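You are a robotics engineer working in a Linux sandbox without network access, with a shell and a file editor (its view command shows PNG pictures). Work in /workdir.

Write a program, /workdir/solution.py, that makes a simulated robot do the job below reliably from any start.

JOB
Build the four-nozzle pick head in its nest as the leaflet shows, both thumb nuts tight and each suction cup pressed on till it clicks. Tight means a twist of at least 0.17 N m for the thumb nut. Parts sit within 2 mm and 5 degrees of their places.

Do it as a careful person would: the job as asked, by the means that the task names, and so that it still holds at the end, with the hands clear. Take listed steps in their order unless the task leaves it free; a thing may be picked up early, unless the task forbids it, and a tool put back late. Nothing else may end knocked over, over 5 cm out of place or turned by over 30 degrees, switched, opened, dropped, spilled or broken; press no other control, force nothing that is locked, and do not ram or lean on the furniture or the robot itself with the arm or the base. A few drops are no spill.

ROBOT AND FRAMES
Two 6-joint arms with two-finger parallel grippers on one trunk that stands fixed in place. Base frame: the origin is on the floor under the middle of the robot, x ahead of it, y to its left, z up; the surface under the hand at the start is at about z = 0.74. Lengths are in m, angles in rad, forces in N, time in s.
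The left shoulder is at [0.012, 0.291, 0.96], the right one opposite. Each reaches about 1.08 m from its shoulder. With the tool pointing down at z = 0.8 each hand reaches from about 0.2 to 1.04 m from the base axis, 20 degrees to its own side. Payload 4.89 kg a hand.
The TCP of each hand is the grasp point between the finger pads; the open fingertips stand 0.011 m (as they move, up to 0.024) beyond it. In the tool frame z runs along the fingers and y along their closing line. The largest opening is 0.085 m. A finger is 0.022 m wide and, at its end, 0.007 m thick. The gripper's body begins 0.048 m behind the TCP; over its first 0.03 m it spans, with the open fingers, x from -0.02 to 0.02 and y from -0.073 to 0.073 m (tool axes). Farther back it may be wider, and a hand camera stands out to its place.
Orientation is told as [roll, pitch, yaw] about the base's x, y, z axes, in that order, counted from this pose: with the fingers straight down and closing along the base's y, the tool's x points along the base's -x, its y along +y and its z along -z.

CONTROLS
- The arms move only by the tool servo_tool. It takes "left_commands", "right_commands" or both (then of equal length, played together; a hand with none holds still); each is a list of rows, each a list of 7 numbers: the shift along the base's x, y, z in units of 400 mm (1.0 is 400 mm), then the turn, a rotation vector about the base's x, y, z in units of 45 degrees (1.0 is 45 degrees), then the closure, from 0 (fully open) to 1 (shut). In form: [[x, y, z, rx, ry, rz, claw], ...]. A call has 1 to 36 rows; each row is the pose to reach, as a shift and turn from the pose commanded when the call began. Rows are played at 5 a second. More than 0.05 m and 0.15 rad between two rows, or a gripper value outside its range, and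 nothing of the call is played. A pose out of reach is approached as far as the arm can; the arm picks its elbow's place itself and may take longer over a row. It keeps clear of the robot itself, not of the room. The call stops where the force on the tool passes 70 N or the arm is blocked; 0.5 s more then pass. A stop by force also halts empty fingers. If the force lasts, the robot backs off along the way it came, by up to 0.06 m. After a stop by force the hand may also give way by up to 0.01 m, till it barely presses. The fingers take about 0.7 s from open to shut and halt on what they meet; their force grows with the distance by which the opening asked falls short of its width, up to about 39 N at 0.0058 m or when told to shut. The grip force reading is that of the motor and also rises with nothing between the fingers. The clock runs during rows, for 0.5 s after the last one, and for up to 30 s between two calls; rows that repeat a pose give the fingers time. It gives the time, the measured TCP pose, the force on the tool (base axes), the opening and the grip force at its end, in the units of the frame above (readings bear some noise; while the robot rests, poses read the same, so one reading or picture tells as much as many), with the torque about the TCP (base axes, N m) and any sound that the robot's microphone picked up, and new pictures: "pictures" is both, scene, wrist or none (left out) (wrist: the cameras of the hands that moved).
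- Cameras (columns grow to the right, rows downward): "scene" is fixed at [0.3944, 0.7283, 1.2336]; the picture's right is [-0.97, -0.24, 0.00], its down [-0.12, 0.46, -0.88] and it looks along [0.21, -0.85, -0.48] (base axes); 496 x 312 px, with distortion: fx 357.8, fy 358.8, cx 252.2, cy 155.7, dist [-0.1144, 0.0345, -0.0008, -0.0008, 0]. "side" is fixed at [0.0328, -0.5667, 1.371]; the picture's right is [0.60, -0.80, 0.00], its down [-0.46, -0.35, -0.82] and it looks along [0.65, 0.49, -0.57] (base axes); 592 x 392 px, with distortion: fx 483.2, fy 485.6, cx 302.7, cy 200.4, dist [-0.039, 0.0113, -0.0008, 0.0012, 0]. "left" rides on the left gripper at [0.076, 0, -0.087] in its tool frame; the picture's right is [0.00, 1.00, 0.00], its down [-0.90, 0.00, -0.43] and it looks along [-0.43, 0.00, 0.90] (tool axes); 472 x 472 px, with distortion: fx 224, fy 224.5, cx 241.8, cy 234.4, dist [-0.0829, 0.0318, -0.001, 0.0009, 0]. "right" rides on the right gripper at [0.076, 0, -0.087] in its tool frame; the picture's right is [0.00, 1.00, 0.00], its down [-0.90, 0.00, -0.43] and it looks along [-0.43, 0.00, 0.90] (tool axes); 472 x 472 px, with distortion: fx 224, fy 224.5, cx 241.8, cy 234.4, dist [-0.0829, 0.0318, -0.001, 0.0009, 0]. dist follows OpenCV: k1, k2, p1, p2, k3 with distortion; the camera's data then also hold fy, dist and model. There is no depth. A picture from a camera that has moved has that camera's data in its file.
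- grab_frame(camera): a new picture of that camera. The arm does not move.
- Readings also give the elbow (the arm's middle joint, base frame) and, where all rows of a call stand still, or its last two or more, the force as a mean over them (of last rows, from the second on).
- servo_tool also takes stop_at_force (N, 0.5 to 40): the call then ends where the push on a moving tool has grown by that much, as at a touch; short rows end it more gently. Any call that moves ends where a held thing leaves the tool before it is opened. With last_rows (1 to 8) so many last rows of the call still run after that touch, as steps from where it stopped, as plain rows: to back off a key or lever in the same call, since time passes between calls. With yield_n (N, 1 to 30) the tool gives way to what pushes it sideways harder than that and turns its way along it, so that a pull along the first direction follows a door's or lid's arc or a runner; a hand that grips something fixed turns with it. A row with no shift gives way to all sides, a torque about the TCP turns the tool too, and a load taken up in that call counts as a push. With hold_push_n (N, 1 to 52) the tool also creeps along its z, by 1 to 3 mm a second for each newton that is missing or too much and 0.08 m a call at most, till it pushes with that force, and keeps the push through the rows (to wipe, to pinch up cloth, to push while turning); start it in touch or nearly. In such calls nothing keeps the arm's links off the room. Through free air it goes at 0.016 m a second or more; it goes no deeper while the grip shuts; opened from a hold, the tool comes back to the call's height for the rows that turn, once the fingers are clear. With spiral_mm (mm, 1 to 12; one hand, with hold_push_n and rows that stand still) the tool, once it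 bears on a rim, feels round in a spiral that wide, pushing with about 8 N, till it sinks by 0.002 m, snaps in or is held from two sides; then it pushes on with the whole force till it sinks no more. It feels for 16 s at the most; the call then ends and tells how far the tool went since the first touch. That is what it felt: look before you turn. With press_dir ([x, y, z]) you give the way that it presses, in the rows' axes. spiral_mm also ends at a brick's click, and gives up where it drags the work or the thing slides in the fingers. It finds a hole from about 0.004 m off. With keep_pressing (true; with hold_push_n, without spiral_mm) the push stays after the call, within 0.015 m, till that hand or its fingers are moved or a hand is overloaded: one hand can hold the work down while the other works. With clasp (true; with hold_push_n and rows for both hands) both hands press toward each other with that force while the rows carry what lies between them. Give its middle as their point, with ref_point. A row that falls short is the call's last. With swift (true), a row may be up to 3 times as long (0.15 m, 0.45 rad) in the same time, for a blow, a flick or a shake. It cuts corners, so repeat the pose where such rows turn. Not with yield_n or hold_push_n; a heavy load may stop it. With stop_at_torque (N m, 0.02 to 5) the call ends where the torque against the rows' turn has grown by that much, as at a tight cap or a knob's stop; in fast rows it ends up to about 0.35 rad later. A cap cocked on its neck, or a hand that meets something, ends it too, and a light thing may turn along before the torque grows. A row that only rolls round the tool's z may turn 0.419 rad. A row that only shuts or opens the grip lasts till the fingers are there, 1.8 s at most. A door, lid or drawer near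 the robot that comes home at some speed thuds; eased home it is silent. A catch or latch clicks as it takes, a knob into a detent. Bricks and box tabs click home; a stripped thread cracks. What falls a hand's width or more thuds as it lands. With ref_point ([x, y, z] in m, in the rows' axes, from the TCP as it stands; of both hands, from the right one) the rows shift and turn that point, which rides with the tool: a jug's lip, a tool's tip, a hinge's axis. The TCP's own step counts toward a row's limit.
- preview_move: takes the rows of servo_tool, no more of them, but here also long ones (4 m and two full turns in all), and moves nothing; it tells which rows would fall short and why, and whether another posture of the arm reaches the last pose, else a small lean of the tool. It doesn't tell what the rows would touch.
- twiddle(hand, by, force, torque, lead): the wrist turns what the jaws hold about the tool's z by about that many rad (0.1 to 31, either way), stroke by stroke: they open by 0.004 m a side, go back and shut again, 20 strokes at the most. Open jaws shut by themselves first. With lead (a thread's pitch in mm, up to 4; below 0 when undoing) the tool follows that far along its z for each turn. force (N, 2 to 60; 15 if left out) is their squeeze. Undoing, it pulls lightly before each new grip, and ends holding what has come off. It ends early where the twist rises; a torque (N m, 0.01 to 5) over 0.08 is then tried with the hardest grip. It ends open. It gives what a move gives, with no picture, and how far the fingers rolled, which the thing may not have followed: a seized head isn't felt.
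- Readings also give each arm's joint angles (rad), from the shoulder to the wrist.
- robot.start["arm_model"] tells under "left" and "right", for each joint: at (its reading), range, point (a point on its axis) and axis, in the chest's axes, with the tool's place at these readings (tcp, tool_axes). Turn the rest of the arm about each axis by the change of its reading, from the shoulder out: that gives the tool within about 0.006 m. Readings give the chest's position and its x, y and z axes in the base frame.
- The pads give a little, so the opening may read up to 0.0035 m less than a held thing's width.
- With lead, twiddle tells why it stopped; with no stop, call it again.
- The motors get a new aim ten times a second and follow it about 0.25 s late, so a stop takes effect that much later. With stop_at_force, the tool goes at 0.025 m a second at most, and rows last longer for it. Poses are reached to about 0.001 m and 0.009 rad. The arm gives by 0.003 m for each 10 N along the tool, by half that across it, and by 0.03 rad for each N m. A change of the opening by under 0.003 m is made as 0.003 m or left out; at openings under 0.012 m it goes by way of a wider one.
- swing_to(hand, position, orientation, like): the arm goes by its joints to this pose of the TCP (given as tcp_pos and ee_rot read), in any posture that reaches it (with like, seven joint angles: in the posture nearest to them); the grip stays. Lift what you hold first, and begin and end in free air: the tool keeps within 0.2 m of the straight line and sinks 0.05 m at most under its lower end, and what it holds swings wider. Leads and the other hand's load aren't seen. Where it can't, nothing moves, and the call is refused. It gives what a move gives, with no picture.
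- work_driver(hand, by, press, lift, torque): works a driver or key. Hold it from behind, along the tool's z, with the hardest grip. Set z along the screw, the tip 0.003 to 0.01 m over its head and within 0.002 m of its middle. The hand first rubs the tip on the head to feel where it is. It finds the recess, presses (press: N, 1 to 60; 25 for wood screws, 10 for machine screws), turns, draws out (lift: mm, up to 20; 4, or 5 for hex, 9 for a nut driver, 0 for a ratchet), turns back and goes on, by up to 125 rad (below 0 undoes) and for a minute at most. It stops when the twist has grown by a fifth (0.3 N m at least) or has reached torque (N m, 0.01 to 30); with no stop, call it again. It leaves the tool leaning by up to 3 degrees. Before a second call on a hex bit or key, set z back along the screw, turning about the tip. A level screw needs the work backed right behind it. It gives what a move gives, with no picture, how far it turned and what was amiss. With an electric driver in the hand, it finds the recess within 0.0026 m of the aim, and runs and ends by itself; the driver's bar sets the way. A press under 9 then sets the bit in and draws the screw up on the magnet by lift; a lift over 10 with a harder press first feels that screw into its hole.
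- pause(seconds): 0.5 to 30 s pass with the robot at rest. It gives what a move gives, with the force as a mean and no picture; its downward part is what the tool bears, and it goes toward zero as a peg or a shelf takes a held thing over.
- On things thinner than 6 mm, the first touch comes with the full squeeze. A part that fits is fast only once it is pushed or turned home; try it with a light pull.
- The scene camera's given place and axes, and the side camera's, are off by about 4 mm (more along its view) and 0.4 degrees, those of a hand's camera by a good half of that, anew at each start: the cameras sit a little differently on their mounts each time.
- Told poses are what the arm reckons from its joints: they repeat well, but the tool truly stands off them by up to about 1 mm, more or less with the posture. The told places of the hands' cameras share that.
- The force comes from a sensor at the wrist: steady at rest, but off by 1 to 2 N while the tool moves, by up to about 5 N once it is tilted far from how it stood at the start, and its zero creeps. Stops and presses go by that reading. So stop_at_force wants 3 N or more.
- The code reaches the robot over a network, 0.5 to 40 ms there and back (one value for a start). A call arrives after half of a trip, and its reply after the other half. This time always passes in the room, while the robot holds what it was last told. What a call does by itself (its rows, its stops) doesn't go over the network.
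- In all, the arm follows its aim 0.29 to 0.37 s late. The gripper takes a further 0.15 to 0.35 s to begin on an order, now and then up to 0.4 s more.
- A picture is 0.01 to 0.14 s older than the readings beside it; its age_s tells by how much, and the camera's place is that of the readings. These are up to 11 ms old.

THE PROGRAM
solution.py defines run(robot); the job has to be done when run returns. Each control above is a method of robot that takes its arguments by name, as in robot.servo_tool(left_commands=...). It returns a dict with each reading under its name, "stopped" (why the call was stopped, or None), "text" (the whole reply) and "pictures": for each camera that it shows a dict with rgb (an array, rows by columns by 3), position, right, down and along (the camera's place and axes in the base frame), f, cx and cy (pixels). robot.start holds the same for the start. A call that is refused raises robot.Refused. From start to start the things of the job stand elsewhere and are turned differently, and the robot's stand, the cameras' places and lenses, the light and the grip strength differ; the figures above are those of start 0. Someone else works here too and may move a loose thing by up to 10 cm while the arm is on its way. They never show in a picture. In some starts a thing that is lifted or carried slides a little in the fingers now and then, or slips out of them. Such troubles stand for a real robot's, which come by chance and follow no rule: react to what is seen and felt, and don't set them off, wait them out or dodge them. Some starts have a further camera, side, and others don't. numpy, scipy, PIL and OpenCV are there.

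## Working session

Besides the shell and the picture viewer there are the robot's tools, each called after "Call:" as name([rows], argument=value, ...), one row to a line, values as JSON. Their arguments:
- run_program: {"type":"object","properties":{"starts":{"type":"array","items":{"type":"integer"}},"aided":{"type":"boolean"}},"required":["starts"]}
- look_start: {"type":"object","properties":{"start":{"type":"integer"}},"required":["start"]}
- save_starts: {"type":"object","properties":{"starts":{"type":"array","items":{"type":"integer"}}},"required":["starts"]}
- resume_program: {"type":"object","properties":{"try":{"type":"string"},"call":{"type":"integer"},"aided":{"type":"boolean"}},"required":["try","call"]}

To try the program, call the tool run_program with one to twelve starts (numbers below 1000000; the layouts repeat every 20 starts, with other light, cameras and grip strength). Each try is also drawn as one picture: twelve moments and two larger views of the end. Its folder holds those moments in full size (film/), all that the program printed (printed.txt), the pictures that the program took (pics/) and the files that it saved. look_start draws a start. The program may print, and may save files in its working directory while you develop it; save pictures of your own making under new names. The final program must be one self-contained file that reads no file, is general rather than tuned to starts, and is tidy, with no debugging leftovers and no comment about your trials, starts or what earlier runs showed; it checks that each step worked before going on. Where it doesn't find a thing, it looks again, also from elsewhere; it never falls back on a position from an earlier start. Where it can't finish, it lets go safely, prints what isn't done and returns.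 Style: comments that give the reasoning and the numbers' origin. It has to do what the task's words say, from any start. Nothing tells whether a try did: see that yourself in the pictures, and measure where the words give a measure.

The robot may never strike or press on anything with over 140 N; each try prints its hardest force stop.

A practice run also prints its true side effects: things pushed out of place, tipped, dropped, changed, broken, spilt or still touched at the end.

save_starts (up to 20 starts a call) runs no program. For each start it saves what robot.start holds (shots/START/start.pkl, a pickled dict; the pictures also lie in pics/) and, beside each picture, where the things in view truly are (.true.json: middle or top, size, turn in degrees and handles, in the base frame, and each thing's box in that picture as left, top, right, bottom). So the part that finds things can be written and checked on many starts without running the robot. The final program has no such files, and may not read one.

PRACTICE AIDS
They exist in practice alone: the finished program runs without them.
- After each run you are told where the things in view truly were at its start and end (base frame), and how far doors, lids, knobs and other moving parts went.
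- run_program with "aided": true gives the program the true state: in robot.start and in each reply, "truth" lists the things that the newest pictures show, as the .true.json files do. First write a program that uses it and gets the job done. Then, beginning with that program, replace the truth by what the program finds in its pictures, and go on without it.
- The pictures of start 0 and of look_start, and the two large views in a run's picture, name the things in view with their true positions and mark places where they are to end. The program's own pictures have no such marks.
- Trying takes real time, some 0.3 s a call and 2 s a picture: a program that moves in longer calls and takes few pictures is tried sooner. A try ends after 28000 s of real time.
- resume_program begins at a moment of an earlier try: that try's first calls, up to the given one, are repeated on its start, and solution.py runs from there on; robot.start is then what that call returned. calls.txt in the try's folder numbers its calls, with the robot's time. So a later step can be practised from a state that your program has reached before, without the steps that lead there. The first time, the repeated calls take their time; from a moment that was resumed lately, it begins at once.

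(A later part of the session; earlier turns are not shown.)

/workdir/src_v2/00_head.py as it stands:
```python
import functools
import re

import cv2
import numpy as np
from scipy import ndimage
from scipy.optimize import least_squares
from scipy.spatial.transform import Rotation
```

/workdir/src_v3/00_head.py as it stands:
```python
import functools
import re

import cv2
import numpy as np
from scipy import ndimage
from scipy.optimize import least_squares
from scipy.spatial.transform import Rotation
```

```bash
cd /workdir && cat src/00_head.py src/10_arm.py src/20_view.py
```

```text
import contextlib
import functools
import itertools
import re

import cv2
import numpy as np
from scipy import ndimage
from scipy.optimize import least_squares
from scipy.spatial.transform import Rotation

# ---------------------------------------------------------------- arm and gripper

TOOL_DOWN = np.diag([-1.0, 1.0, -1.0])      # the tool's axes at zero roll, pitch and yaw
UP = np.array([0.0, 0.0, 1.0])
FULL_GAP = 0.0853

# Link lengths, from robot.start["arm_model"] turned back to zero readings.
SIDE_OFFSET, UPPER_ARM, FOREARM, WRIST_LINK, HAND_LENGTH = 0.134, 0.425, 0.392, 0.100, 0.242


class Setback(Exception):
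    """A step did not work out; whoever catches this looks again and tries anew."""


def unit(v):
    return v / np.maximum(np.linalg.norm(v, axis=-1, keepdims=True), 1e-12)


def cross(a, b):
    return np.array([a[1] * b[2] - a[2] * b[1], a[2] * b[0] - a[0] * b[2], a[0] * b[1] - a[1] * b[0]])


def wrap(angle, period=2 * np.pi):
    return (angle + period / 2) % period - period / 2


def turn(rotvec):
    return cv2.Rodrigues(np.asarray(rotvec, float))[0]


def heading(angle):
    return np.array([np.cos(angle), np.sin(angle), 0.0])


def swing_onto(a, b):
    """The shortest turn, as a rotation vector, that takes direction a to direction b."""
    normal = cross(a, b)
    return unit(normal) * np.arctan2(np.linalg.norm(normal), a @ b)


def tool_axes(yaw, tilt=0.0):
    """The tool turned by yaw and leaning about its closing line; tilt > 0 lifts the camera."""
    return turn(UP * yaw) @ turn([0.0, tilt, 0.0]) @ TOOL_DOWN


def tip_reach(gap):
    """How far the fingertips stand beyond the TCP: they swing on 57.5 mm parallel links,
    from 11 mm when open to 24 mm when shut."""
    return np.sqrt(0.0575 ** 2 - (gap / 2 - 0.0057) ** 2) - 0.0333


def hand_boxes(gap):
    """The hand's outline as boxes (x from, x to, y from, y to, z from, z to) in the tool frame:
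    pads, their backing, knuckles and links, then body, flange, connector box and camera."""
    half, tip = gap / 2, tip_reach(gap)
    finger = [(-0.011, 0.011, half, half + 0.008, tip - 0.038, tip),
              (-0.008, 0.008, half + 0.008, half + 0.013, tip - 0.038, tip - 0.006),
              (-0.014, 0.014, half, half + 0.022, tip - 0.050, tip - 0.038),
              (-0.020, 0.020, half / 2, half + 0.033, tip - 0.075, tip - 0.044),
              (-0.020, 0.020, 0.0, 0.055 + half / 2, -0.095, -0.048)]
    mirrored = [(a, b, -d, -c, e, f) for a, b, c, d, e, f in finger]
    return np.array(finger + mirrored + [(-0.038, 0.038, -0.038, 0.038, -0.200, -0.100),
                                         (-0.056, -0.030, -0.018, 0.018, -0.125, -0.082),
                                         (0.062, 0.100, -0.016, 0.016, -0.120, -0.084)])


class Link:
    """The connection to the robot; it keeps the newest readings for both arms."""

    def __init__(self, robot):
        self.robot, self.reply = robot, robot.start

    def call(self, control, **arguments):
        reply = getattr(self.robot, control)(**arguments)
        if "clock" in reply:
            self.reply = reply
        return reply

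    def heard(self, *sounds):
        """Whether the microphone picked up one of these sounds in the last call."""
        return any(sound in line for line in re.findall(r"heard: (.*)", self.reply["text"]) for sound in sounds)


class Arm:
    """One arm. Its poses are in the work frame: the told pose plus `offset`, which the
    calibration finds so that both arms agree on where the bench and the nest are."""

    def __init__(self, link, side):
        start = link.robot.start
        self.link, self.side = link, side
        self.sign = 1.0 if side == "left" else -1.0
        self.base = np.add(start["chest position"], start["arm_model"][side]["point"][0])
        self.offset = np.zeros(3)
        self.mount = np.zeros(6)            # the camera's turn and shift from its told place
        self.camera_bias = []               # told camera place less the one the told TCP implies
        self.take_over()

    def read(self, name):
        return np.array(self.link.reply[f"{self.side}_{name}"], float)

    pos = property(lambda self: self.read("tcp_pos") + self.offset)
    axes = property(lambda self: Rotation.from_euler("xyz", self.read("ee_rot")).as_matrix() @ TOOL_DOWN)
    gap = property(lambda self: float(self.read("finger_gap")))
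    force = property(lambda self: self.read("contact_force"))
    aim = property(lambda self: (self.told_aim + self.offset, self.aim_axes))

    def posture(self, pos, axes):
        """Elbow-up inverse kinematics: spare reach, the last joint's angle, the elbow, the first
        wrist joint, the wrist's centre and the direction of the parallel joint axes."""
        wrist = pos - HAND_LENGTH * axes[:, 2]
        w = wrist - self.base
        swing = np.arctan2(w[1], w[0]) + np.arcsin(self.sign * SIDE_OFFSET / max(np.hypot(w[0], w[1]), 0.14))
        out, across = heading(swing), heading(swing + np.pi / 2)
        link = unit(cross(axes[:, 2], across))
        w = w - WRIST_LINK * link
        far, high = w @ out, w[2]
        span = np.hypot(far, high)
        bend = np.arccos(np.clip((span ** 2 - UPPER_ARM ** 2 - FOREARM ** 2) / (2 * UPPER_ARM * FOREARM), -1, 1))
        lean = np.arctan2(far, high) - np.arctan2(FOREARM * np.sin(bend), UPPER_ARM + FOREARM * np.cos(bend))
        elbow = self.base + UPPER_ARM * (np.sin(lean) * out + np.cos(lean) * UP)
        roll = np.arctan2(cross(axes[:, 0], link) @ axes[:, 2], -link @ axes[:, 0])
        spare = min(UPPER_ARM + FOREARM - span, span - 0.2)
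        return spare, roll, elbow, self.base + far * out + high * UP, wrist, across

    def reaches(self, pos, axes, spare=0.004):
        """The last joint ends at 3.05 rad; 2.85 leaves room for corrections."""
        left, roll = self.posture(pos, axes)[:2]
        return left > spare and abs(roll) < 2.85

    # Rows count from the commanded pose, which is not told. The joints stick and slip by about
    # 0.5 mm round it, so it is reckoned from the rows sent, and readings only mend it on average.

    def take_over(self):
        """Goes on from how hand and fingers stand, after a control that moved them by itself."""
        self.closure = float(np.clip(1 - self.gap / FULL_GAP, 0, 1))
        self.lose_track()

    def lose_track(self, turned=True):
        self.told_aim, self.sightings = self.read("tcp_pos"), 0
        if turned:
            self.aim_axes = self.axes

    def arrived(self, pose, free):
        self.told_aim, self.aim_axes = pose[0] - self.offset, pose[1]
        if free:
            miss = self.read("tcp_pos") - self.told_aim
            twist = Rotation.from_matrix(self.axes @ self.aim_axes.T).as_rotvec()
            if np.linalg.norm(miss) > 0.0025 or np.linalg.norm(twist) > 0.02:
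                self.sightings = 0
            self.sightings += 1
            share = max(1 / self.sightings, 0.15)
            self.told_aim = self.told_aim + share * miss
            self.aim_axes = turn(twist * (share if np.linalg.norm(twist) > 0.012 else 0.1)) @ self.aim_axes

    def line(self, start, end, speed=1.0, count=None):
        """Poses along an eased straight line. The wrist rolls the way that stays inside its range."""
        swing = swing_onto(start[1][:, 2], end[1][:, 2])
        spin = Rotation.from_matrix((turn(swing) @ start[1]).T @ end[1]).as_rotvec()[2]
        spin += 2 * np.pi * np.round((self.posture(*end)[1] - self.posture(*start)[1] - spin) / (2 * np.pi))
        # The easing peaks at 1.25 times the mean step; rows may be 0.05 m and 0.15 rad apart.
        need = max(np.linalg.norm(end[0] - start[0]) / 0.038, np.hypot(np.linalg.norm(swing), spin) / 0.115)
        count = count or max(1, int(np.ceil(need / speed)))
        s = np.arange(1, count + 1) / count
        s = s - 0.25 * np.sin(2 * np.pi * s) / (2 * np.pi)
        return [(start[0] + k * (end[0] - start[0]), turn(k * swing) @ start[1] @ turn(UP * k * spin)) for k in s]

    def split(self, start, end):
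        """One step as one row, or as several where it is too long for one."""
        angle = np.linalg.norm(cv2.Rodrigues(end[1] @ start[1].T)[0])
        return [end] if np.linalg.norm(end[0] - start[0]) < 0.049 and angle < 0.147 else self.line(start, end)

    def rows(self, poses):
        pos, axes = self.aim
        return {f"{self.side}_commands": [
            [*map(float, (p - pos) / 0.4),
             *map(float, Rotation.from_matrix(a @ axes.T).as_rotvec() / (np.pi / 4)), self.closure]
            for p, a in poses]}

    def play(self, poses, free=True, **options):
        """Plays poses, 20 rows a call so that none turns by half a turn. Returns why it stopped.
        `free` says that the move ends in free air."""
        poses = [pose for a, b in zip([self.aim] + poses, poses) for pose in self.split(a, b)]
        for i in range(0, len(poses), 20):
            part = poses[i:i + 20]
            turning = not np.allclose(part[-1][1], self.aim_axes, atol=0.01)
            stopped = self.link.call("servo_tool", **self.rows(part), **options)["stopped"]
            if stopped or "hold_push_n" in options:
                self.lose_track(turning)
                return stopped
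            self.arrived(part[-1], free)
        return None

    def move(self, pos=None, axes=None, speed=1.0, **options):
        end = (self.aim[0] if pos is None else np.asarray(pos, float), self.aim_axes if axes is None else axes)
        return self.play(self.line(self.aim, end, speed), **options)

    def shift(self, by, speed=1.0, **options):
        return self.move(self.aim[0] + by, None, speed, **options)

    def stay(self, rows=1, **options):
        return self.play([self.aim] * rows, free=False, **options)

    def set_gap(self, gap):
        self.closure = float(np.clip(1 - gap / FULL_GAP, 0, 1))
        self.stay()


def move_both(arms, ends):
    """Both hands at once, for the survey."""
    count = max(len(arm.line(arm.aim, end)) for arm, end in zip(arms, ends))
    lines = [arm.line(arm.aim, end, count=count) for arm, end in zip(arms, ends)]
    for i in range(0, count, 20):
        rows = {}
        for arm, line in zip(arms, lines):
            rows.update(arm.rows(line[i:i + 20]))
        stopped = arms[0].link.call("servo_tool", **rows)["stopped"]
        for arm, line in zip(arms, lines):
            arm.lose_track() if stopped else arm.arrived(line[i:i + 20][-1], True)
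        if stopped:
            return


# ---------------------------------------------------------------- pictures

BENCH = 0.740
CAMERA_PLACE = np.array([0.0756, 0.0, -0.0868])     # in the tool frame
CAMERA_AXES = np.array([[0.0, -0.9029, -0.4299], [1.0, 0.0, 0.0], [0.0, -0.4299, 0.9029]])  # right, down, along
BOX_CORNERS = np.array([[i, j, k] for i in (0, 1) for j in (2, 3) for k in (4, 5)])


def ramp(x, low, high):
    return np.clip((x - low) / (high - low), 0, 1)


def sample(image, uv, outside=0.0):
    """Bilinear values of an image at pixel places of any shape."""
    flat = np.asarray(uv, np.float32).reshape(-1, 2)
    grid = np.resize(flat, (len(flat) // 256 + 1, 256, 2))
    values = cv2.remap(image, grid, None, cv2.INTER_LINEAR, borderValue=(outside,) * 3)
    return values.reshape(-1, *image.shape[2:])[:len(flat)].reshape(uv.shape[:-1] + image.shape[2:])


def fill_hull(image, uv, value=1):
    hull = cv2.convexHull(np.round(np.clip(uv, -5000, 5000) * 16).astype(np.int32))
    cv2.fillConvexPoly(image, hull, value, cv2.LINE_8, 4)


class View:
    """One picture of a hand camera, with its geometry and its colours relative to the bench."""

    def __init__(self, arm, picture):
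        self.arm, self.gap = arm, arm.gap
        self.rgb = np.ascontiguousarray(picture["rgb"], np.uint8)
        self.focal = np.array([picture["f"], picture.get("fy", picture["f"])], float)
        self.middle = np.array([picture["cx"], picture["cy"]], float)
        self.dist = np.array(picture.get("dist", np.zeros(5)), float)
        self.told_axes = Rotation.from_matrix(np.array([picture[k] for k in ("right", "down", "along")]).T).as_matrix()
        # The told camera places carry one steady shift against the told TCP, which is taken out.
        self.told_place = np.array(picture["position"], float)
        self.tool_axes = self.told_axes @ CAMERA_AXES.T
        arm.camera_bias.append(self.told_place - self.tool_axes @ CAMERA_PLACE - arm.read("tcp_pos"))
        self.refresh()
        self.clear = self.beside_hand()
        self.read_colours()

    def refresh(self):
        """Applies the arm's present calibration."""
        arm = self.arm
        told = self.told_place - np.mean(arm.camera_bias[:16], axis=0) + arm.offset
        self.tool_pos = told - self.tool_axes @ CAMERA_PLACE
        self.axes = self.told_axes @ turn(arm.mount[:3])
        self.place = told + self.tool_axes @ arm.mount[3:]

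    def project(self, points):
        """Pixel places; points behind the lens or far outside its field land far off the picture."""
        p = (points - self.place) @ self.axes
        depth = np.maximum(p[..., 2], 1e-3)
        x, y = np.clip(p[..., 0] / depth, -3, 3), np.clip(p[..., 1] / depth, -3, 3)
        k1, k2, p1, p2, _ = self.dist
        r2 = x * x + y * y
        k = 1 + r2 * (k1 + k2 * r2)
        bent = np.stack([x * k + 2 * p1 * x * y + p2 * (r2 + 2 * x * x),
                         y * k + p1 * (r2 + 2 * y * y) + 2 * p2 * x * y], -1)
        return bent * self.focal + self.middle

    def normals(self, points, out, up):
        """Outward normals, in the picture, of edges that run square to `out` and `up`."""
        uv = self.project(points)
        normals = unit(self.project(points + 1e-4 * np.cross(up, out)) - uv)[:, ::-1] * [1, -1]
        return normals * np.sign(np.sum((self.project(points + 1e-4 * out) - uv) * normals, 1))[:, None]

    def scale(self, point):
        """Pixels per metre at a point."""
        return self.focal[0] / max((point - self.place) @ self.axes[:, 2], 0.01)

    def sees(self, points):
        return sample(self.clear, self.project(np.asarray(points, float))) > 0.99

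    def beside_hand(self):
        """1 where the picture shows the room, 0 on the hand. The margin covers the camera's mount
        being unknown at first."""
        hand = np.zeros(self.rgb.shape[:2], np.uint8)
        for box in hand_boxes(self.gap)[:10]:
            fill_hull(hand, self.project(self.tool_pos + box[BOX_CORNERS] @ self.tool_axes.T))
        margin = 2 if self.arm.mount.any() else 10
        hand = cv2.dilate(hand, cv2.getStructuringElement(cv2.MORPH_ELLIPSE, (2 * margin + 1,) * 2))
        hand[[0, 1, -2, -1]] = hand[:, [0, 1, -2, -1]] = 1
        return (1 - hand).astype(np.float32)

    def read_colours(self):
        """Log ratios to the bench's light blue, which take out exposure and colour cast:
        `light` (green), `red` (red over green) and `blue` (blue over green)."""
        logs = np.log(cv2.GaussianBlur(self.rgb.astype(np.float32), (0, 0), 0.6) + 6)
        light, red, blue = logs[..., 1], logs[..., 0] - logs[..., 1], logs[..., 2] - logs[..., 1]
        bench = (self.clear > 0) & (blue - red > 0.17) & (blue - red < 0.65) & (blue > 0.02) & (light > np.log(60))
        if bench.sum() < 2000:
            bench = self.clear > 0
        self.logs = np.dstack([c - np.median(c[bench]) for c in (light, red, blue)])


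def look(arm):
    return View(arm, arm.link.call("grab_frame", camera=arm.side)["pictures"][arm.side])


def camera_at(place, yaw, tilt=0.0):
    """The tool pose that puts the camera at a place."""
    axes = tool_axes(yaw, tilt)
    return np.asarray(place, float) - axes @ CAMERA_PLACE, axes
```

```bash
cd /workdir && cat src/30_things.py src/40_fit.py
```

```text
# ---------------------------------------------------------------- the things and their shapes
# All sizes were measured by fitting outlines to calibrated pictures. Tables are in mm.

# Weights on (light, red, blue) that are higher on a thing than on what lies round it.
BRIGHT, DARK, PALE = (1.0, 0.0, 0.0), (-1.0, 0.0, 0.0), (0.6, 1.5, -1.5)
RED, BRASS, BLUE = (0.0, 0.9, 0.0), (0.0, 0.2, -1.5), (-0.25, -0.9, 0.9)
RUBBER = (-0.45, 1.8, -1.8)     # dark, and a little warmer than the nest's black
STEEL = (0.8, 1.5, -1.5)        # brighter than the nest and warmer than the bench

PITCHES = np.array([-39.0, -13.0, 13.0, 39.0]) / 1000       # nozzle places 1 to 4 along the block
STUDS = np.array([-76.0, 76.0]) / 1000
RACK_HOLES = np.array([[x, 25.9, 4.0] for x in (-63, -21, 21, 63)]) / 1000
RACK_DEPTH = 0.014
COLLAR = 0.027                                              # its middle, from a shaft's foot

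# Round parts: tint, bore radius at the foot and at the top, convex pieces as (height, radius) rings.
ROUND = {
    "bush": (BRASS, (4.0, 4.0), [[(0.2, 7.8), (25.8, 7.8)]]),
    "sleeve": (RED, (3.3, 3.3), [[(0.2, 6.9), (33.8, 6.9)]]),
    "nut": (DARK, (3.0, 3.0), [[(0.2, 7.0), (4.0, 7.0)], [(4.2, 12.1), (14.0, 12.1)]]),
    "black cup": (RUBBER, (0.0, 0.0), [[(0.2, 6.3), (12.0, 6.3)], [(11.5, 6.0), (13.5, 7.6), (21.0, 9.9)]]),
    "blue cup": (BLUE, (0.0, 0.0), [[(0.2, 6.0), (10.0, 6.0), (11.5, 5.2)], [(10.0, 5.2), (15.5, 5.2)],
                                    [(15.0, 5.1), (20.0, 7.8), (21.0, 7.8)]]),
    "shaft": (STEEL, (0.0, 0.0), [[(0.2, 4.0), (24.0, 4.0)], [(22.0, 7.4), (32.0, 7.4)],
                                 [(30.0, 4.5), (43.0, 4.5), (57.5, 4.0), (65.8, 3.2)]]),
}
HEIGHT = {"bush": 0.026, "sleeve": 0.034, "nut": 0.014, "black cup": 0.021, "blue cup": 0.021, "shaft": 0.066,
          "block": 0.024, "bar": 0.008}
WIDTH = {"block": 0.034, "bar": 0.026}
TINT = {"nest": DARK, "rack": PALE, "shaft rack": PALE, "block": PALE, "bar": BLUE,
        **{kind: row[0] for kind, row in ROUND.items()}}
SURE = 0.6          # pictures rate a part 0.6 to 0.95 where it is, and other shapes below 0.5
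RING = np.array([heading(a) for a in np.arange(32) * np.pi / 16])


def rectangle(x0, x1, y0, y1, z, skip, tint, side=0):
    """Edge points about 7 mm apart, as rows: place, outward direction, tint, side. `side` says
    where the camera has to be for the edge to stand out: 1 inside, -1 outside, 0 anywhere."""
    corners = np.array([[x0, y0, z], [x1, y0, z], [x1, y1, z], [x0, y1, z]], float)
    rows = []
    for a, b in zip(corners, np.roll(corners, -1, 0)):
        length, along = np.linalg.norm(b - a), unit(b - a)
        for s in np.linspace(skip, length - skip, int(length / 7) + 2):
            rows.append([*(a + s * along) / 1000, *cross(along, UP), *tint, side])
    return rows


def circles(xs, y, z, radius, tint):
    return [[*np.array([x, y / 1000, z / 1000]) + out * radius / 1000, *out, *tint, 0] for x in xs for out in RING[::2]]


# Flat things: x along, z up from the foot. The nest's origin is the middle of its pocket, and its
# yellow label lies toward -y. The leaflet's origin is the middle of its lower edge.
EDGES = {kind: np.array(rows) for kind, rows in {
    "nest": rectangle(-112, 112, -34, 30, 9.3, 8, DARK, 1) + rectangle(-86.3, 86.3, -17.5, 17.5, 16, 3, DARK, -1)
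    + rectangle(-30.2, 30.2, -33.1, -25.8, 10.6, 1.5, BRASS),
    "block": rectangle(-86, 86, -17, 17, 24, 3, BRIGHT) + circles(PITCHES, 0, 24, 7.9, DARK),
    "bar": rectangle(-86, 86, -13, 13, 8, 5, BLUE, 1) + circles(PITCHES, 0, 8, 4.3, DARK) + circles(STUDS, 0, 8, 3.3, DARK),
    "rack": rectangle(-84, 84, -50, 50, 10, 8, PALE, 1),
    "shaft rack": rectangle(-84, 84, -50, 50, 18, 8, PALE, 1),
}.items()}

# Upright solids: middle x, y, half lengths, corner radius, top.
SOLIDS = {kind: np.array(rows, float) / 1000 for kind, rows in {
    "nest": [(0, -2, 108, 28, 4, 10), (0, 21.5, 94, 4, 0, 16), (0, -21.5, 94, 4, 0, 16), (90, 0, 4, 25, 0, 16),
             (-90, 0, 4, 25, 0, 16)] + [(x, y, 0, 0, 3.5, 13) for x in (-103, 103) for y in (-25, 21)],
    "block": [(0, 0, 86, 17, 0, 24), (0, 0, 93, 5, 0, 17), (-76, 0, 0, 0, 3, 74), (76, 0, 0, 0, 3, 74)],
    "bar": [(0, 0, 83, 10, 3, 8)],
    "rack": [(0, 0, 79, 45, 5, 10)] + [(x, y, 0, 0, 2.5, 15) for x in (-63, -21, 21, 63) for y in (-26, 26)],
    "shaft rack": [(0, 0, 79, 45, 5, 18)] + [(x, -26, 0, 0, 3.8, 23) for x in (-63, -21, 21, 63)],
}.items()}


def distance_to(solids, points):
    """Distance from each point to the nearest solid, below zero inside. A solid is a row
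    (x, y, yaw, half length, half width, corner radius, top) and reaches down to the bench."""
    if not len(solids):
        return np.full(points.shape[:-1], 1.0)
    if len(solids) > 1 and points.size * len(solids) > 3e5:     # one by one, to save memory
        return functools.reduce(np.minimum, (distance_to(solid[None], points) for solid in solids))
    x, y, yaw, half_length, half_width, radius, top = solids.T
    dx, dy = points[..., 0, None] - x, points[..., 1, None] - y
    a = np.abs(dx * np.cos(yaw) + dy * np.sin(yaw)) - half_length
    b = np.abs(dy * np.cos(yaw) - dx * np.sin(yaw)) - half_width
    beside = np.hypot(np.maximum(a, 0), np.maximum(b, 0)) + np.minimum(np.maximum(a, b), 0) - radius
    above = points[..., 2, None] - top
    return np.min(np.hypot(np.maximum(beside, 0), np.maximum(above, 0)) + np.minimum(np.maximum(beside, above), 0), -1)


def solids_near(things, point, radius):
    solids = np.vstack([np.zeros((0, 7))] + [thing.solids() for thing in things])
    reach = radius + np.hypot(solids[:, 3], solids[:, 4]) + solids[:, 5]
    return solids[np.hypot(*(solids[:, :2] - point[:2]).T) < reach]


def along_axis(axis):
    return turn(swing_onto(UP, axis)) if axis[2] > -0.999 else np.diag([1.0, -1.0, -1.0])


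class Thing:
    """A part or fixture: `pos` is the middle of its foot, and the z of `axes` points to its top."""

    def __init__(self, kind, pos, axes=np.eye(3), fitted=False, racked=False):
        self.kind, self.pos, self.axes = kind, np.array(pos, float), np.array(axes, float)
        self.round = kind in ROUND
        self.fitted = fitted                # built into the pick head
        self.racked = racked                # a shaft in a hole of its rack
        self.score = 0.0                    # how well the pictures bore it out
        self.views = []                     # close views of it where it now is

    yaw = property(lambda self: np.arctan2(self.axes[1, 0], self.axes[0, 0]))
    axis = property(lambda self: self.axes[:, 2])
    course = property(lambda self: np.arctan2(self.axis[1], self.axis[0]))      # where its top points, if it lies
    middle = property(lambda self: self.pos + self.axis * HEIGHT.get(self.kind, 0.02) / 2)
    upright = property(lambda self: self.axis[2] > 0.96)
    lying = property(lambda self: abs(self.axis[2]) < 0.96)
    on_side = property(lambda self: not self.round and abs(self.axes[2, 1]) > abs(self.axes[2, 2]))
    level = property(lambda self: abs(self.axis[2]) < 1e-4)

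    @property
    def ready(self):
        """Whether its stance is known well enough to fit it from there. A fallen shaft can't be stood
        on the bench first, so lying level has to do."""
        return self.axis[2] > 0.999 or (self.kind == "shaft" and self.level)

    @property
    def in_doubt(self):
        """Whether a small part needs a closer look before it is taken."""
        return self.round and not (self.views or self.racked) and (self.score < SURE or not self.upright)

    def copy(self, shift=0.0):
        twin = Thing(self.kind, self.pos + shift, self.axes, self.fitted, self.racked)
        twin.score = self.score
        return twin

    def flipped(self):
        """The part the other way round; a shaft keeps its collar's place."""
        return Thing(self.kind, self.world(UP * (2 * COLLAR if self.kind == "shaft" else HEIGHT[self.kind])),
                     self.axes * [1, -1, -1])

    def over(self, place):
        """The part with its middle over a place and its lowest point as high as that."""
        return self.copy(place - np.append(self.middle[:2], self.foothold()[2]))

    def world(self, local):
        return self.pos + np.asarray(local) @ self.axes.T

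    def local(self, points):
        return (points - self.pos) @ self.axes

    def hulls(self, slimmer=0.0):
        """Points that span a part's convex pieces; the block's studs come after its body."""
        if self.round:
            return [self.world(np.vstack([h / 1000 * UP + (r / 1000 - slimmer) * RING for h, r in piece]))
                    for piece in ROUND[self.kind][2]]
        half = WIDTH[self.kind] / 2
        body = [[x, y, z] for x in np.linspace(-0.086, 0.086, 27) for y in (-half, 0, half) for z in (0, HEIGHT[self.kind])]
        studs = [np.vstack([[x, 0, h] + 0.0024 * RING[::4] for h in (0.022, 0.074)]) for x in STUDS if self.kind == "block"]
        return [self.world(piece) for piece in [body] + studs]

    def corners(self):
        """Points on a part's surface, to keep it clear of others."""
        return np.vstack(self.hulls())[::4 if self.round else 1]

    def foothold(self):
        """The middle of where a part touches the ground."""
        corners = np.vstack(self.hulls())
        return corners[corners[:, 2] < corners[:, 2].min() + 0.0004].mean(0) - UP * 0.0002 * self.round

    def solids(self):
        if self.round and not self.lying:
            return np.array([[*hull.mean(0)[:2], 0, 0, 0, np.hypot(*self.local(hull).T[:2]).max(), hull[:, 2].max()]
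                             for hull in self.hulls()])
        if not self.round and self.axis[2] > 0.9999:
            return np.array([[*self.world([x, y, 0])[:2], self.yaw, a, b, r, self.pos[2] + top]
                             for x, y, a, b, r, top in SOLIDS[self.kind]])
        yaw = self.course if self.round else self.yaw
        bounds = [(hull.min(0), hull.max(0)) for hull in (hull @ turn(UP * yaw) for hull in self.hulls())]
        return np.array([[*(turn(UP * yaw) @ (low + high))[:2] / 2, yaw, *(high - low)[:2] / 2, 0, high[2]]
                         for low, high in bounds])

    def silhouette(self, view, slimmer):
        """Points on the rim of a part as a view shows it, and their outward normals in the picture."""
        pieces = []
        for corners in self.hulls(slimmer):
            uv = view.project(corners)
            order = cv2.convexHull(uv.astype(np.float32), returnPoints=False)[:, 0]
            order = np.append(order, order[0])
            steps = np.diff(uv[order], axis=0)
            normals = unit(steps[:, ::-1] * [1, -1])
            run = np.append(0, np.cumsum(np.hypot(*steps.T)))
            at = np.interp(np.linspace(0, run[-1], 40, endpoint=False), run, np.arange(len(run)))
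            i, rest = at.astype(int), at[:, None] % 1
            pieces.append((corners[order[i]] * (1 - rest) + corners[order[i + 1]] * rest, normals[i],
                           uv[order[:-1]], normals))
        points, normals = [], []
        for piece in pieces:
            uv, keep = view.project(piece[0]), np.ones(40, bool)
            for other in pieces:
                if other is not piece:
                    keep &= np.max(np.sum((uv[:, None] - other[2]) * other[3], -1), 1) > -0.1
            points.append(piece[0][keep])
            normals.append(piece[1][keep])
        return np.vstack(points), np.vstack(normals)

    def outline(self, view):
        """The edges that a view should show: points, their outward normals in the picture, tints."""
        facing, tint = unit(view.place - self.middle) @ self.axis, TINT[self.kind]
        if self.round:
            bore = ROUND[self.kind][1][int(facing > 0)]
            depth = HEIGHT[self.kind] * 1000 - 0.5 if facing > 0 else 0.5
            rows = np.array(circles([0.0], 0, depth, bore, DARK))[:None if bore and abs(facing) > 0.55 else 0]
        elif self.upright:
            rows = EDGES[self.kind]
        else:
            rows = EDGES[self.kind][(EDGES[self.kind][:, 6:9] == DARK).all(1) & (facing > 0.55)]
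        points, out = self.world(rows[:, :3]), rows[:, 3:6] @ self.axes.T
        keep = rows[:, 9] * np.sum((view.place - points) * out, 1) <= 0
        edges = [(points[keep], view.normals(points[keep], out[keep], self.axis), rows[keep, 6:9])]
        if self.round or not self.upright:
            # At its rim steel mirrors what is behind it, so it looks slimmer than it is.
            points, normals = self.silhouette(view, 0.0009 * (tint == STEEL and self.lying))
            edges.append((points, normals, np.tile(tint, (len(points), 1))))
        return tuple(np.vstack(column) for column in zip(*edges))


# ---------------------------------------------------------------- fitting outlines to pictures

def visible_outline(thing, view, others):
    """The outline less what the hand, the picture's border or the solids `others` hide."""
    points, normals, tints = thing.outline(view)
    keep = view.sees(points)
    if len(others) and keep.any():
        ways = unit(view.place - points)
        length = np.clip((others[:, 6].max() - points[:, 2].min()) / max(ways[:, 2].min(), 0.1), 0.003, 0.12)
        rays = points[:, None] + ways[:, None] * np.arange(0.002, length, 0.004)[:, None]
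        keep &= distance_to(others, rays).min(1) > -0.0005
    if thing.kind == "shaft" and not thing.lying:
        tints = tints * 0.0                 # it mirrors what it stands on and glints, so a step of either sign counts
    elif thing.kind == "shaft":
        tints = steel_against(sample(view.logs, view.project(points) + normals * 0.004 * view.scale(thing.middle)))
    return points[keep], normals[keep], tints[keep]


def steel_against(logs):
    """The tint of steel before a ground of these colours: only the racks and the block outshine it."""
    pale = (logs[..., 0] > 0.0) & (logs[..., 1] - logs[..., 2] > 0.15)
    return np.where(pale[..., None], DARK, STEEL)


def contrast(step, tints):
    """How much a step in the colour logs looks like going from the thing to its surroundings."""
    return np.where(tints.any(-1), np.sum(step * tints, -1), np.linalg.norm(step * [0.7, 1.5, 1.5], axis=-1))


def find_edges(view, points, normals, tints, reach):
    """Looks `reach` pixels either way along each normal for the sharpest step in colour that has
    the right sign. Returns how far out it lies and whether there is one."""
    steps = np.arange(-np.ceil(2 * reach) - 2.5, np.ceil(2 * reach) + 3) / 2
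    lines = view.project(points)[:, None] + steps[:, None] * normals[:, None]
    lines = lines + np.array([-0.8, 0, 0.8])[:, None, None, None] * (normals[:, ::-1] * [1, -1])[:, None]
    rgb, logs = sample(view.rgb, lines).mean(0), sample(view.logs, lines).mean(0)
    slope = np.linalg.norm(rgb[:, 3:] - rgb[:, :-3], axis=2)
    fall = contrast(logs[:, :-3] - logs[:, 3:], tints[:, None])
    places = (steps[3:] + steps[:-3]) / 2
    peak = (slope[:, 1:-1] >= slope[:, :-2]) & (slope[:, 1:-1] >= slope[:, 2:]) & (fall[:, 1:-1] > 0.05)
    merit = peak * np.sqrt(np.abs(slope * fall))[:, 1:-1] / (1 + (places[1:-1] / (reach + 1)) ** 2)
    k, i = np.arange(len(points)), merit.argmax(1) + 1
    a, b, c = slope[k, i - 1], slope[k, i], slope[k, i + 1]
    return places[i] + 0.25 * (a - c) / np.minimum(a - 2 * b + c, -1e-6), merit.max(1) > 0


def measure(thing, view, others, reach):
    """For the edges found: points, pixels per metre of their shift along x, y and z, and misses in
    pixels."""
    points, normals, tints = visible_outline(thing, view, others)
    if not len(points):
        return points, points, np.zeros(0)
    miss, found = find_edges(view, points, normals, tints, reach)
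    moved = view.project(points[:, None] + np.vstack([np.zeros(3), np.eye(3)]) * 1e-4)
    gain = np.sum((moved[:, 1:] - moved[:, :1]) * normals[:, None], 2) / 1e-4
    return points[found], gain[found], miss[found]


def solve(rows, misses, spread, start, scale):
    """Least squares with Cauchy weights; `spread` and `start` are each unknown's prior width and
    its present distance from the prior's middle."""
    step = np.zeros(len(spread))
    for _ in range(6):
        weighted = rows / (1 + ((misses - rows @ step) / scale) ** 2)[:, None]
        step = np.linalg.solve(weighted.T @ rows + np.diag(spread ** -2.0), weighted.T @ misses - start / spread ** 2)
    return step


def nudge(thing, step):
    """Shifts a thing by step[:3] and turns it about its middle by step[3:]."""
    middle, rotation = thing.middle, turn(step[3:])
    thing.pos = middle + step[:3] + rotation @ (thing.pos - middle)
    thing.axes = rotation @ thing.axes


FLAT = np.eye(6)[[0, 1, 5]] * [[0.01], [0.01], [0.2]]       # the ways a thing may move, and how far
SLIDE = FLAT[:2]
RISE = np.eye(6)[[2]] * 0.005
FREE = np.eye(6) * [0.01, 0.01, 0.01, 0.2, 0.2, 0.2]


def refine(thing, views, others, ways, reaches=(3, 2, 1.5)):
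    """Moves a thing along `ways` till its outline lies on the edges in the pictures."""
    for reach in reaches if views else ():
        found = [measure(thing, view, others, reach) for view in views]
        points, gain, miss = (np.concatenate([f[i] for f in found]) for i in range(3))
        if len(miss) < 8:
            break
        rows = np.hstack([gain, np.cross(points - thing.middle, gain)]) @ ways.T
        nudge(thing, solve(rows, miss, np.ones(len(ways)), 0, 0.3 + reach / 5) @ ways)
    return thing


def calibrate(arms, things, views, reaches):
    """Fits the flat things, both camera mounts and both arms' offsets together. The priors are the
    errors that the robot's description gives: 0.25 degrees and 2.5 mm a mount, 1 mm an arm."""
    spread = np.concatenate([np.repeat([0.004, 0.0025, 0.0005], 3)] * 2 + [np.ones(3 * len(things))])
    for reach in reaches:
        rows, misses = [], []
        for k, thing in enumerate(things):
            others = solids_near([t for t in things if t is not thing], thing.pos, 0.15)
            for view in views:
                if np.linalg.norm(view.place - thing.pos) < 0.42:
                    points, gain, miss = measure(thing, view, others, reach)
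                    row, a = np.zeros((len(miss), len(spread))), 9 * arms.index(view.arm)
                    row[:, a:a + 9] = -np.hstack([np.cross(points - view.place, gain) @ view.axes,
                                                  gain @ view.tool_axes, gain])
                    row[:, 18 + 3 * k:21 + 3 * k] = np.hstack([gain, np.cross(points - thing.middle, gain)]) @ FLAT.T
                    rows.append(row)
                    misses.append(miss)
        start = np.concatenate([np.append(arm.mount, arm.offset) for arm in arms] + [np.zeros(3 * len(things))])
        # The edges of one picture share its pose error, so the priors count threefold against them.
        step = solve(np.vstack(rows), np.concatenate(misses), spread / 3, start, 0.3 + reach / 5)
        for i, arm in enumerate(arms):
            arm.mount, arm.offset = arm.mount + step[9 * i:9 * i + 6], arm.offset + step[9 * i + 6:9 * i + 9]
        for k, thing in enumerate(things):
            nudge(thing, step[18 + 3 * k:21 + 3 * k] @ FLAT)
        for view in views:
            view.refresh()
```

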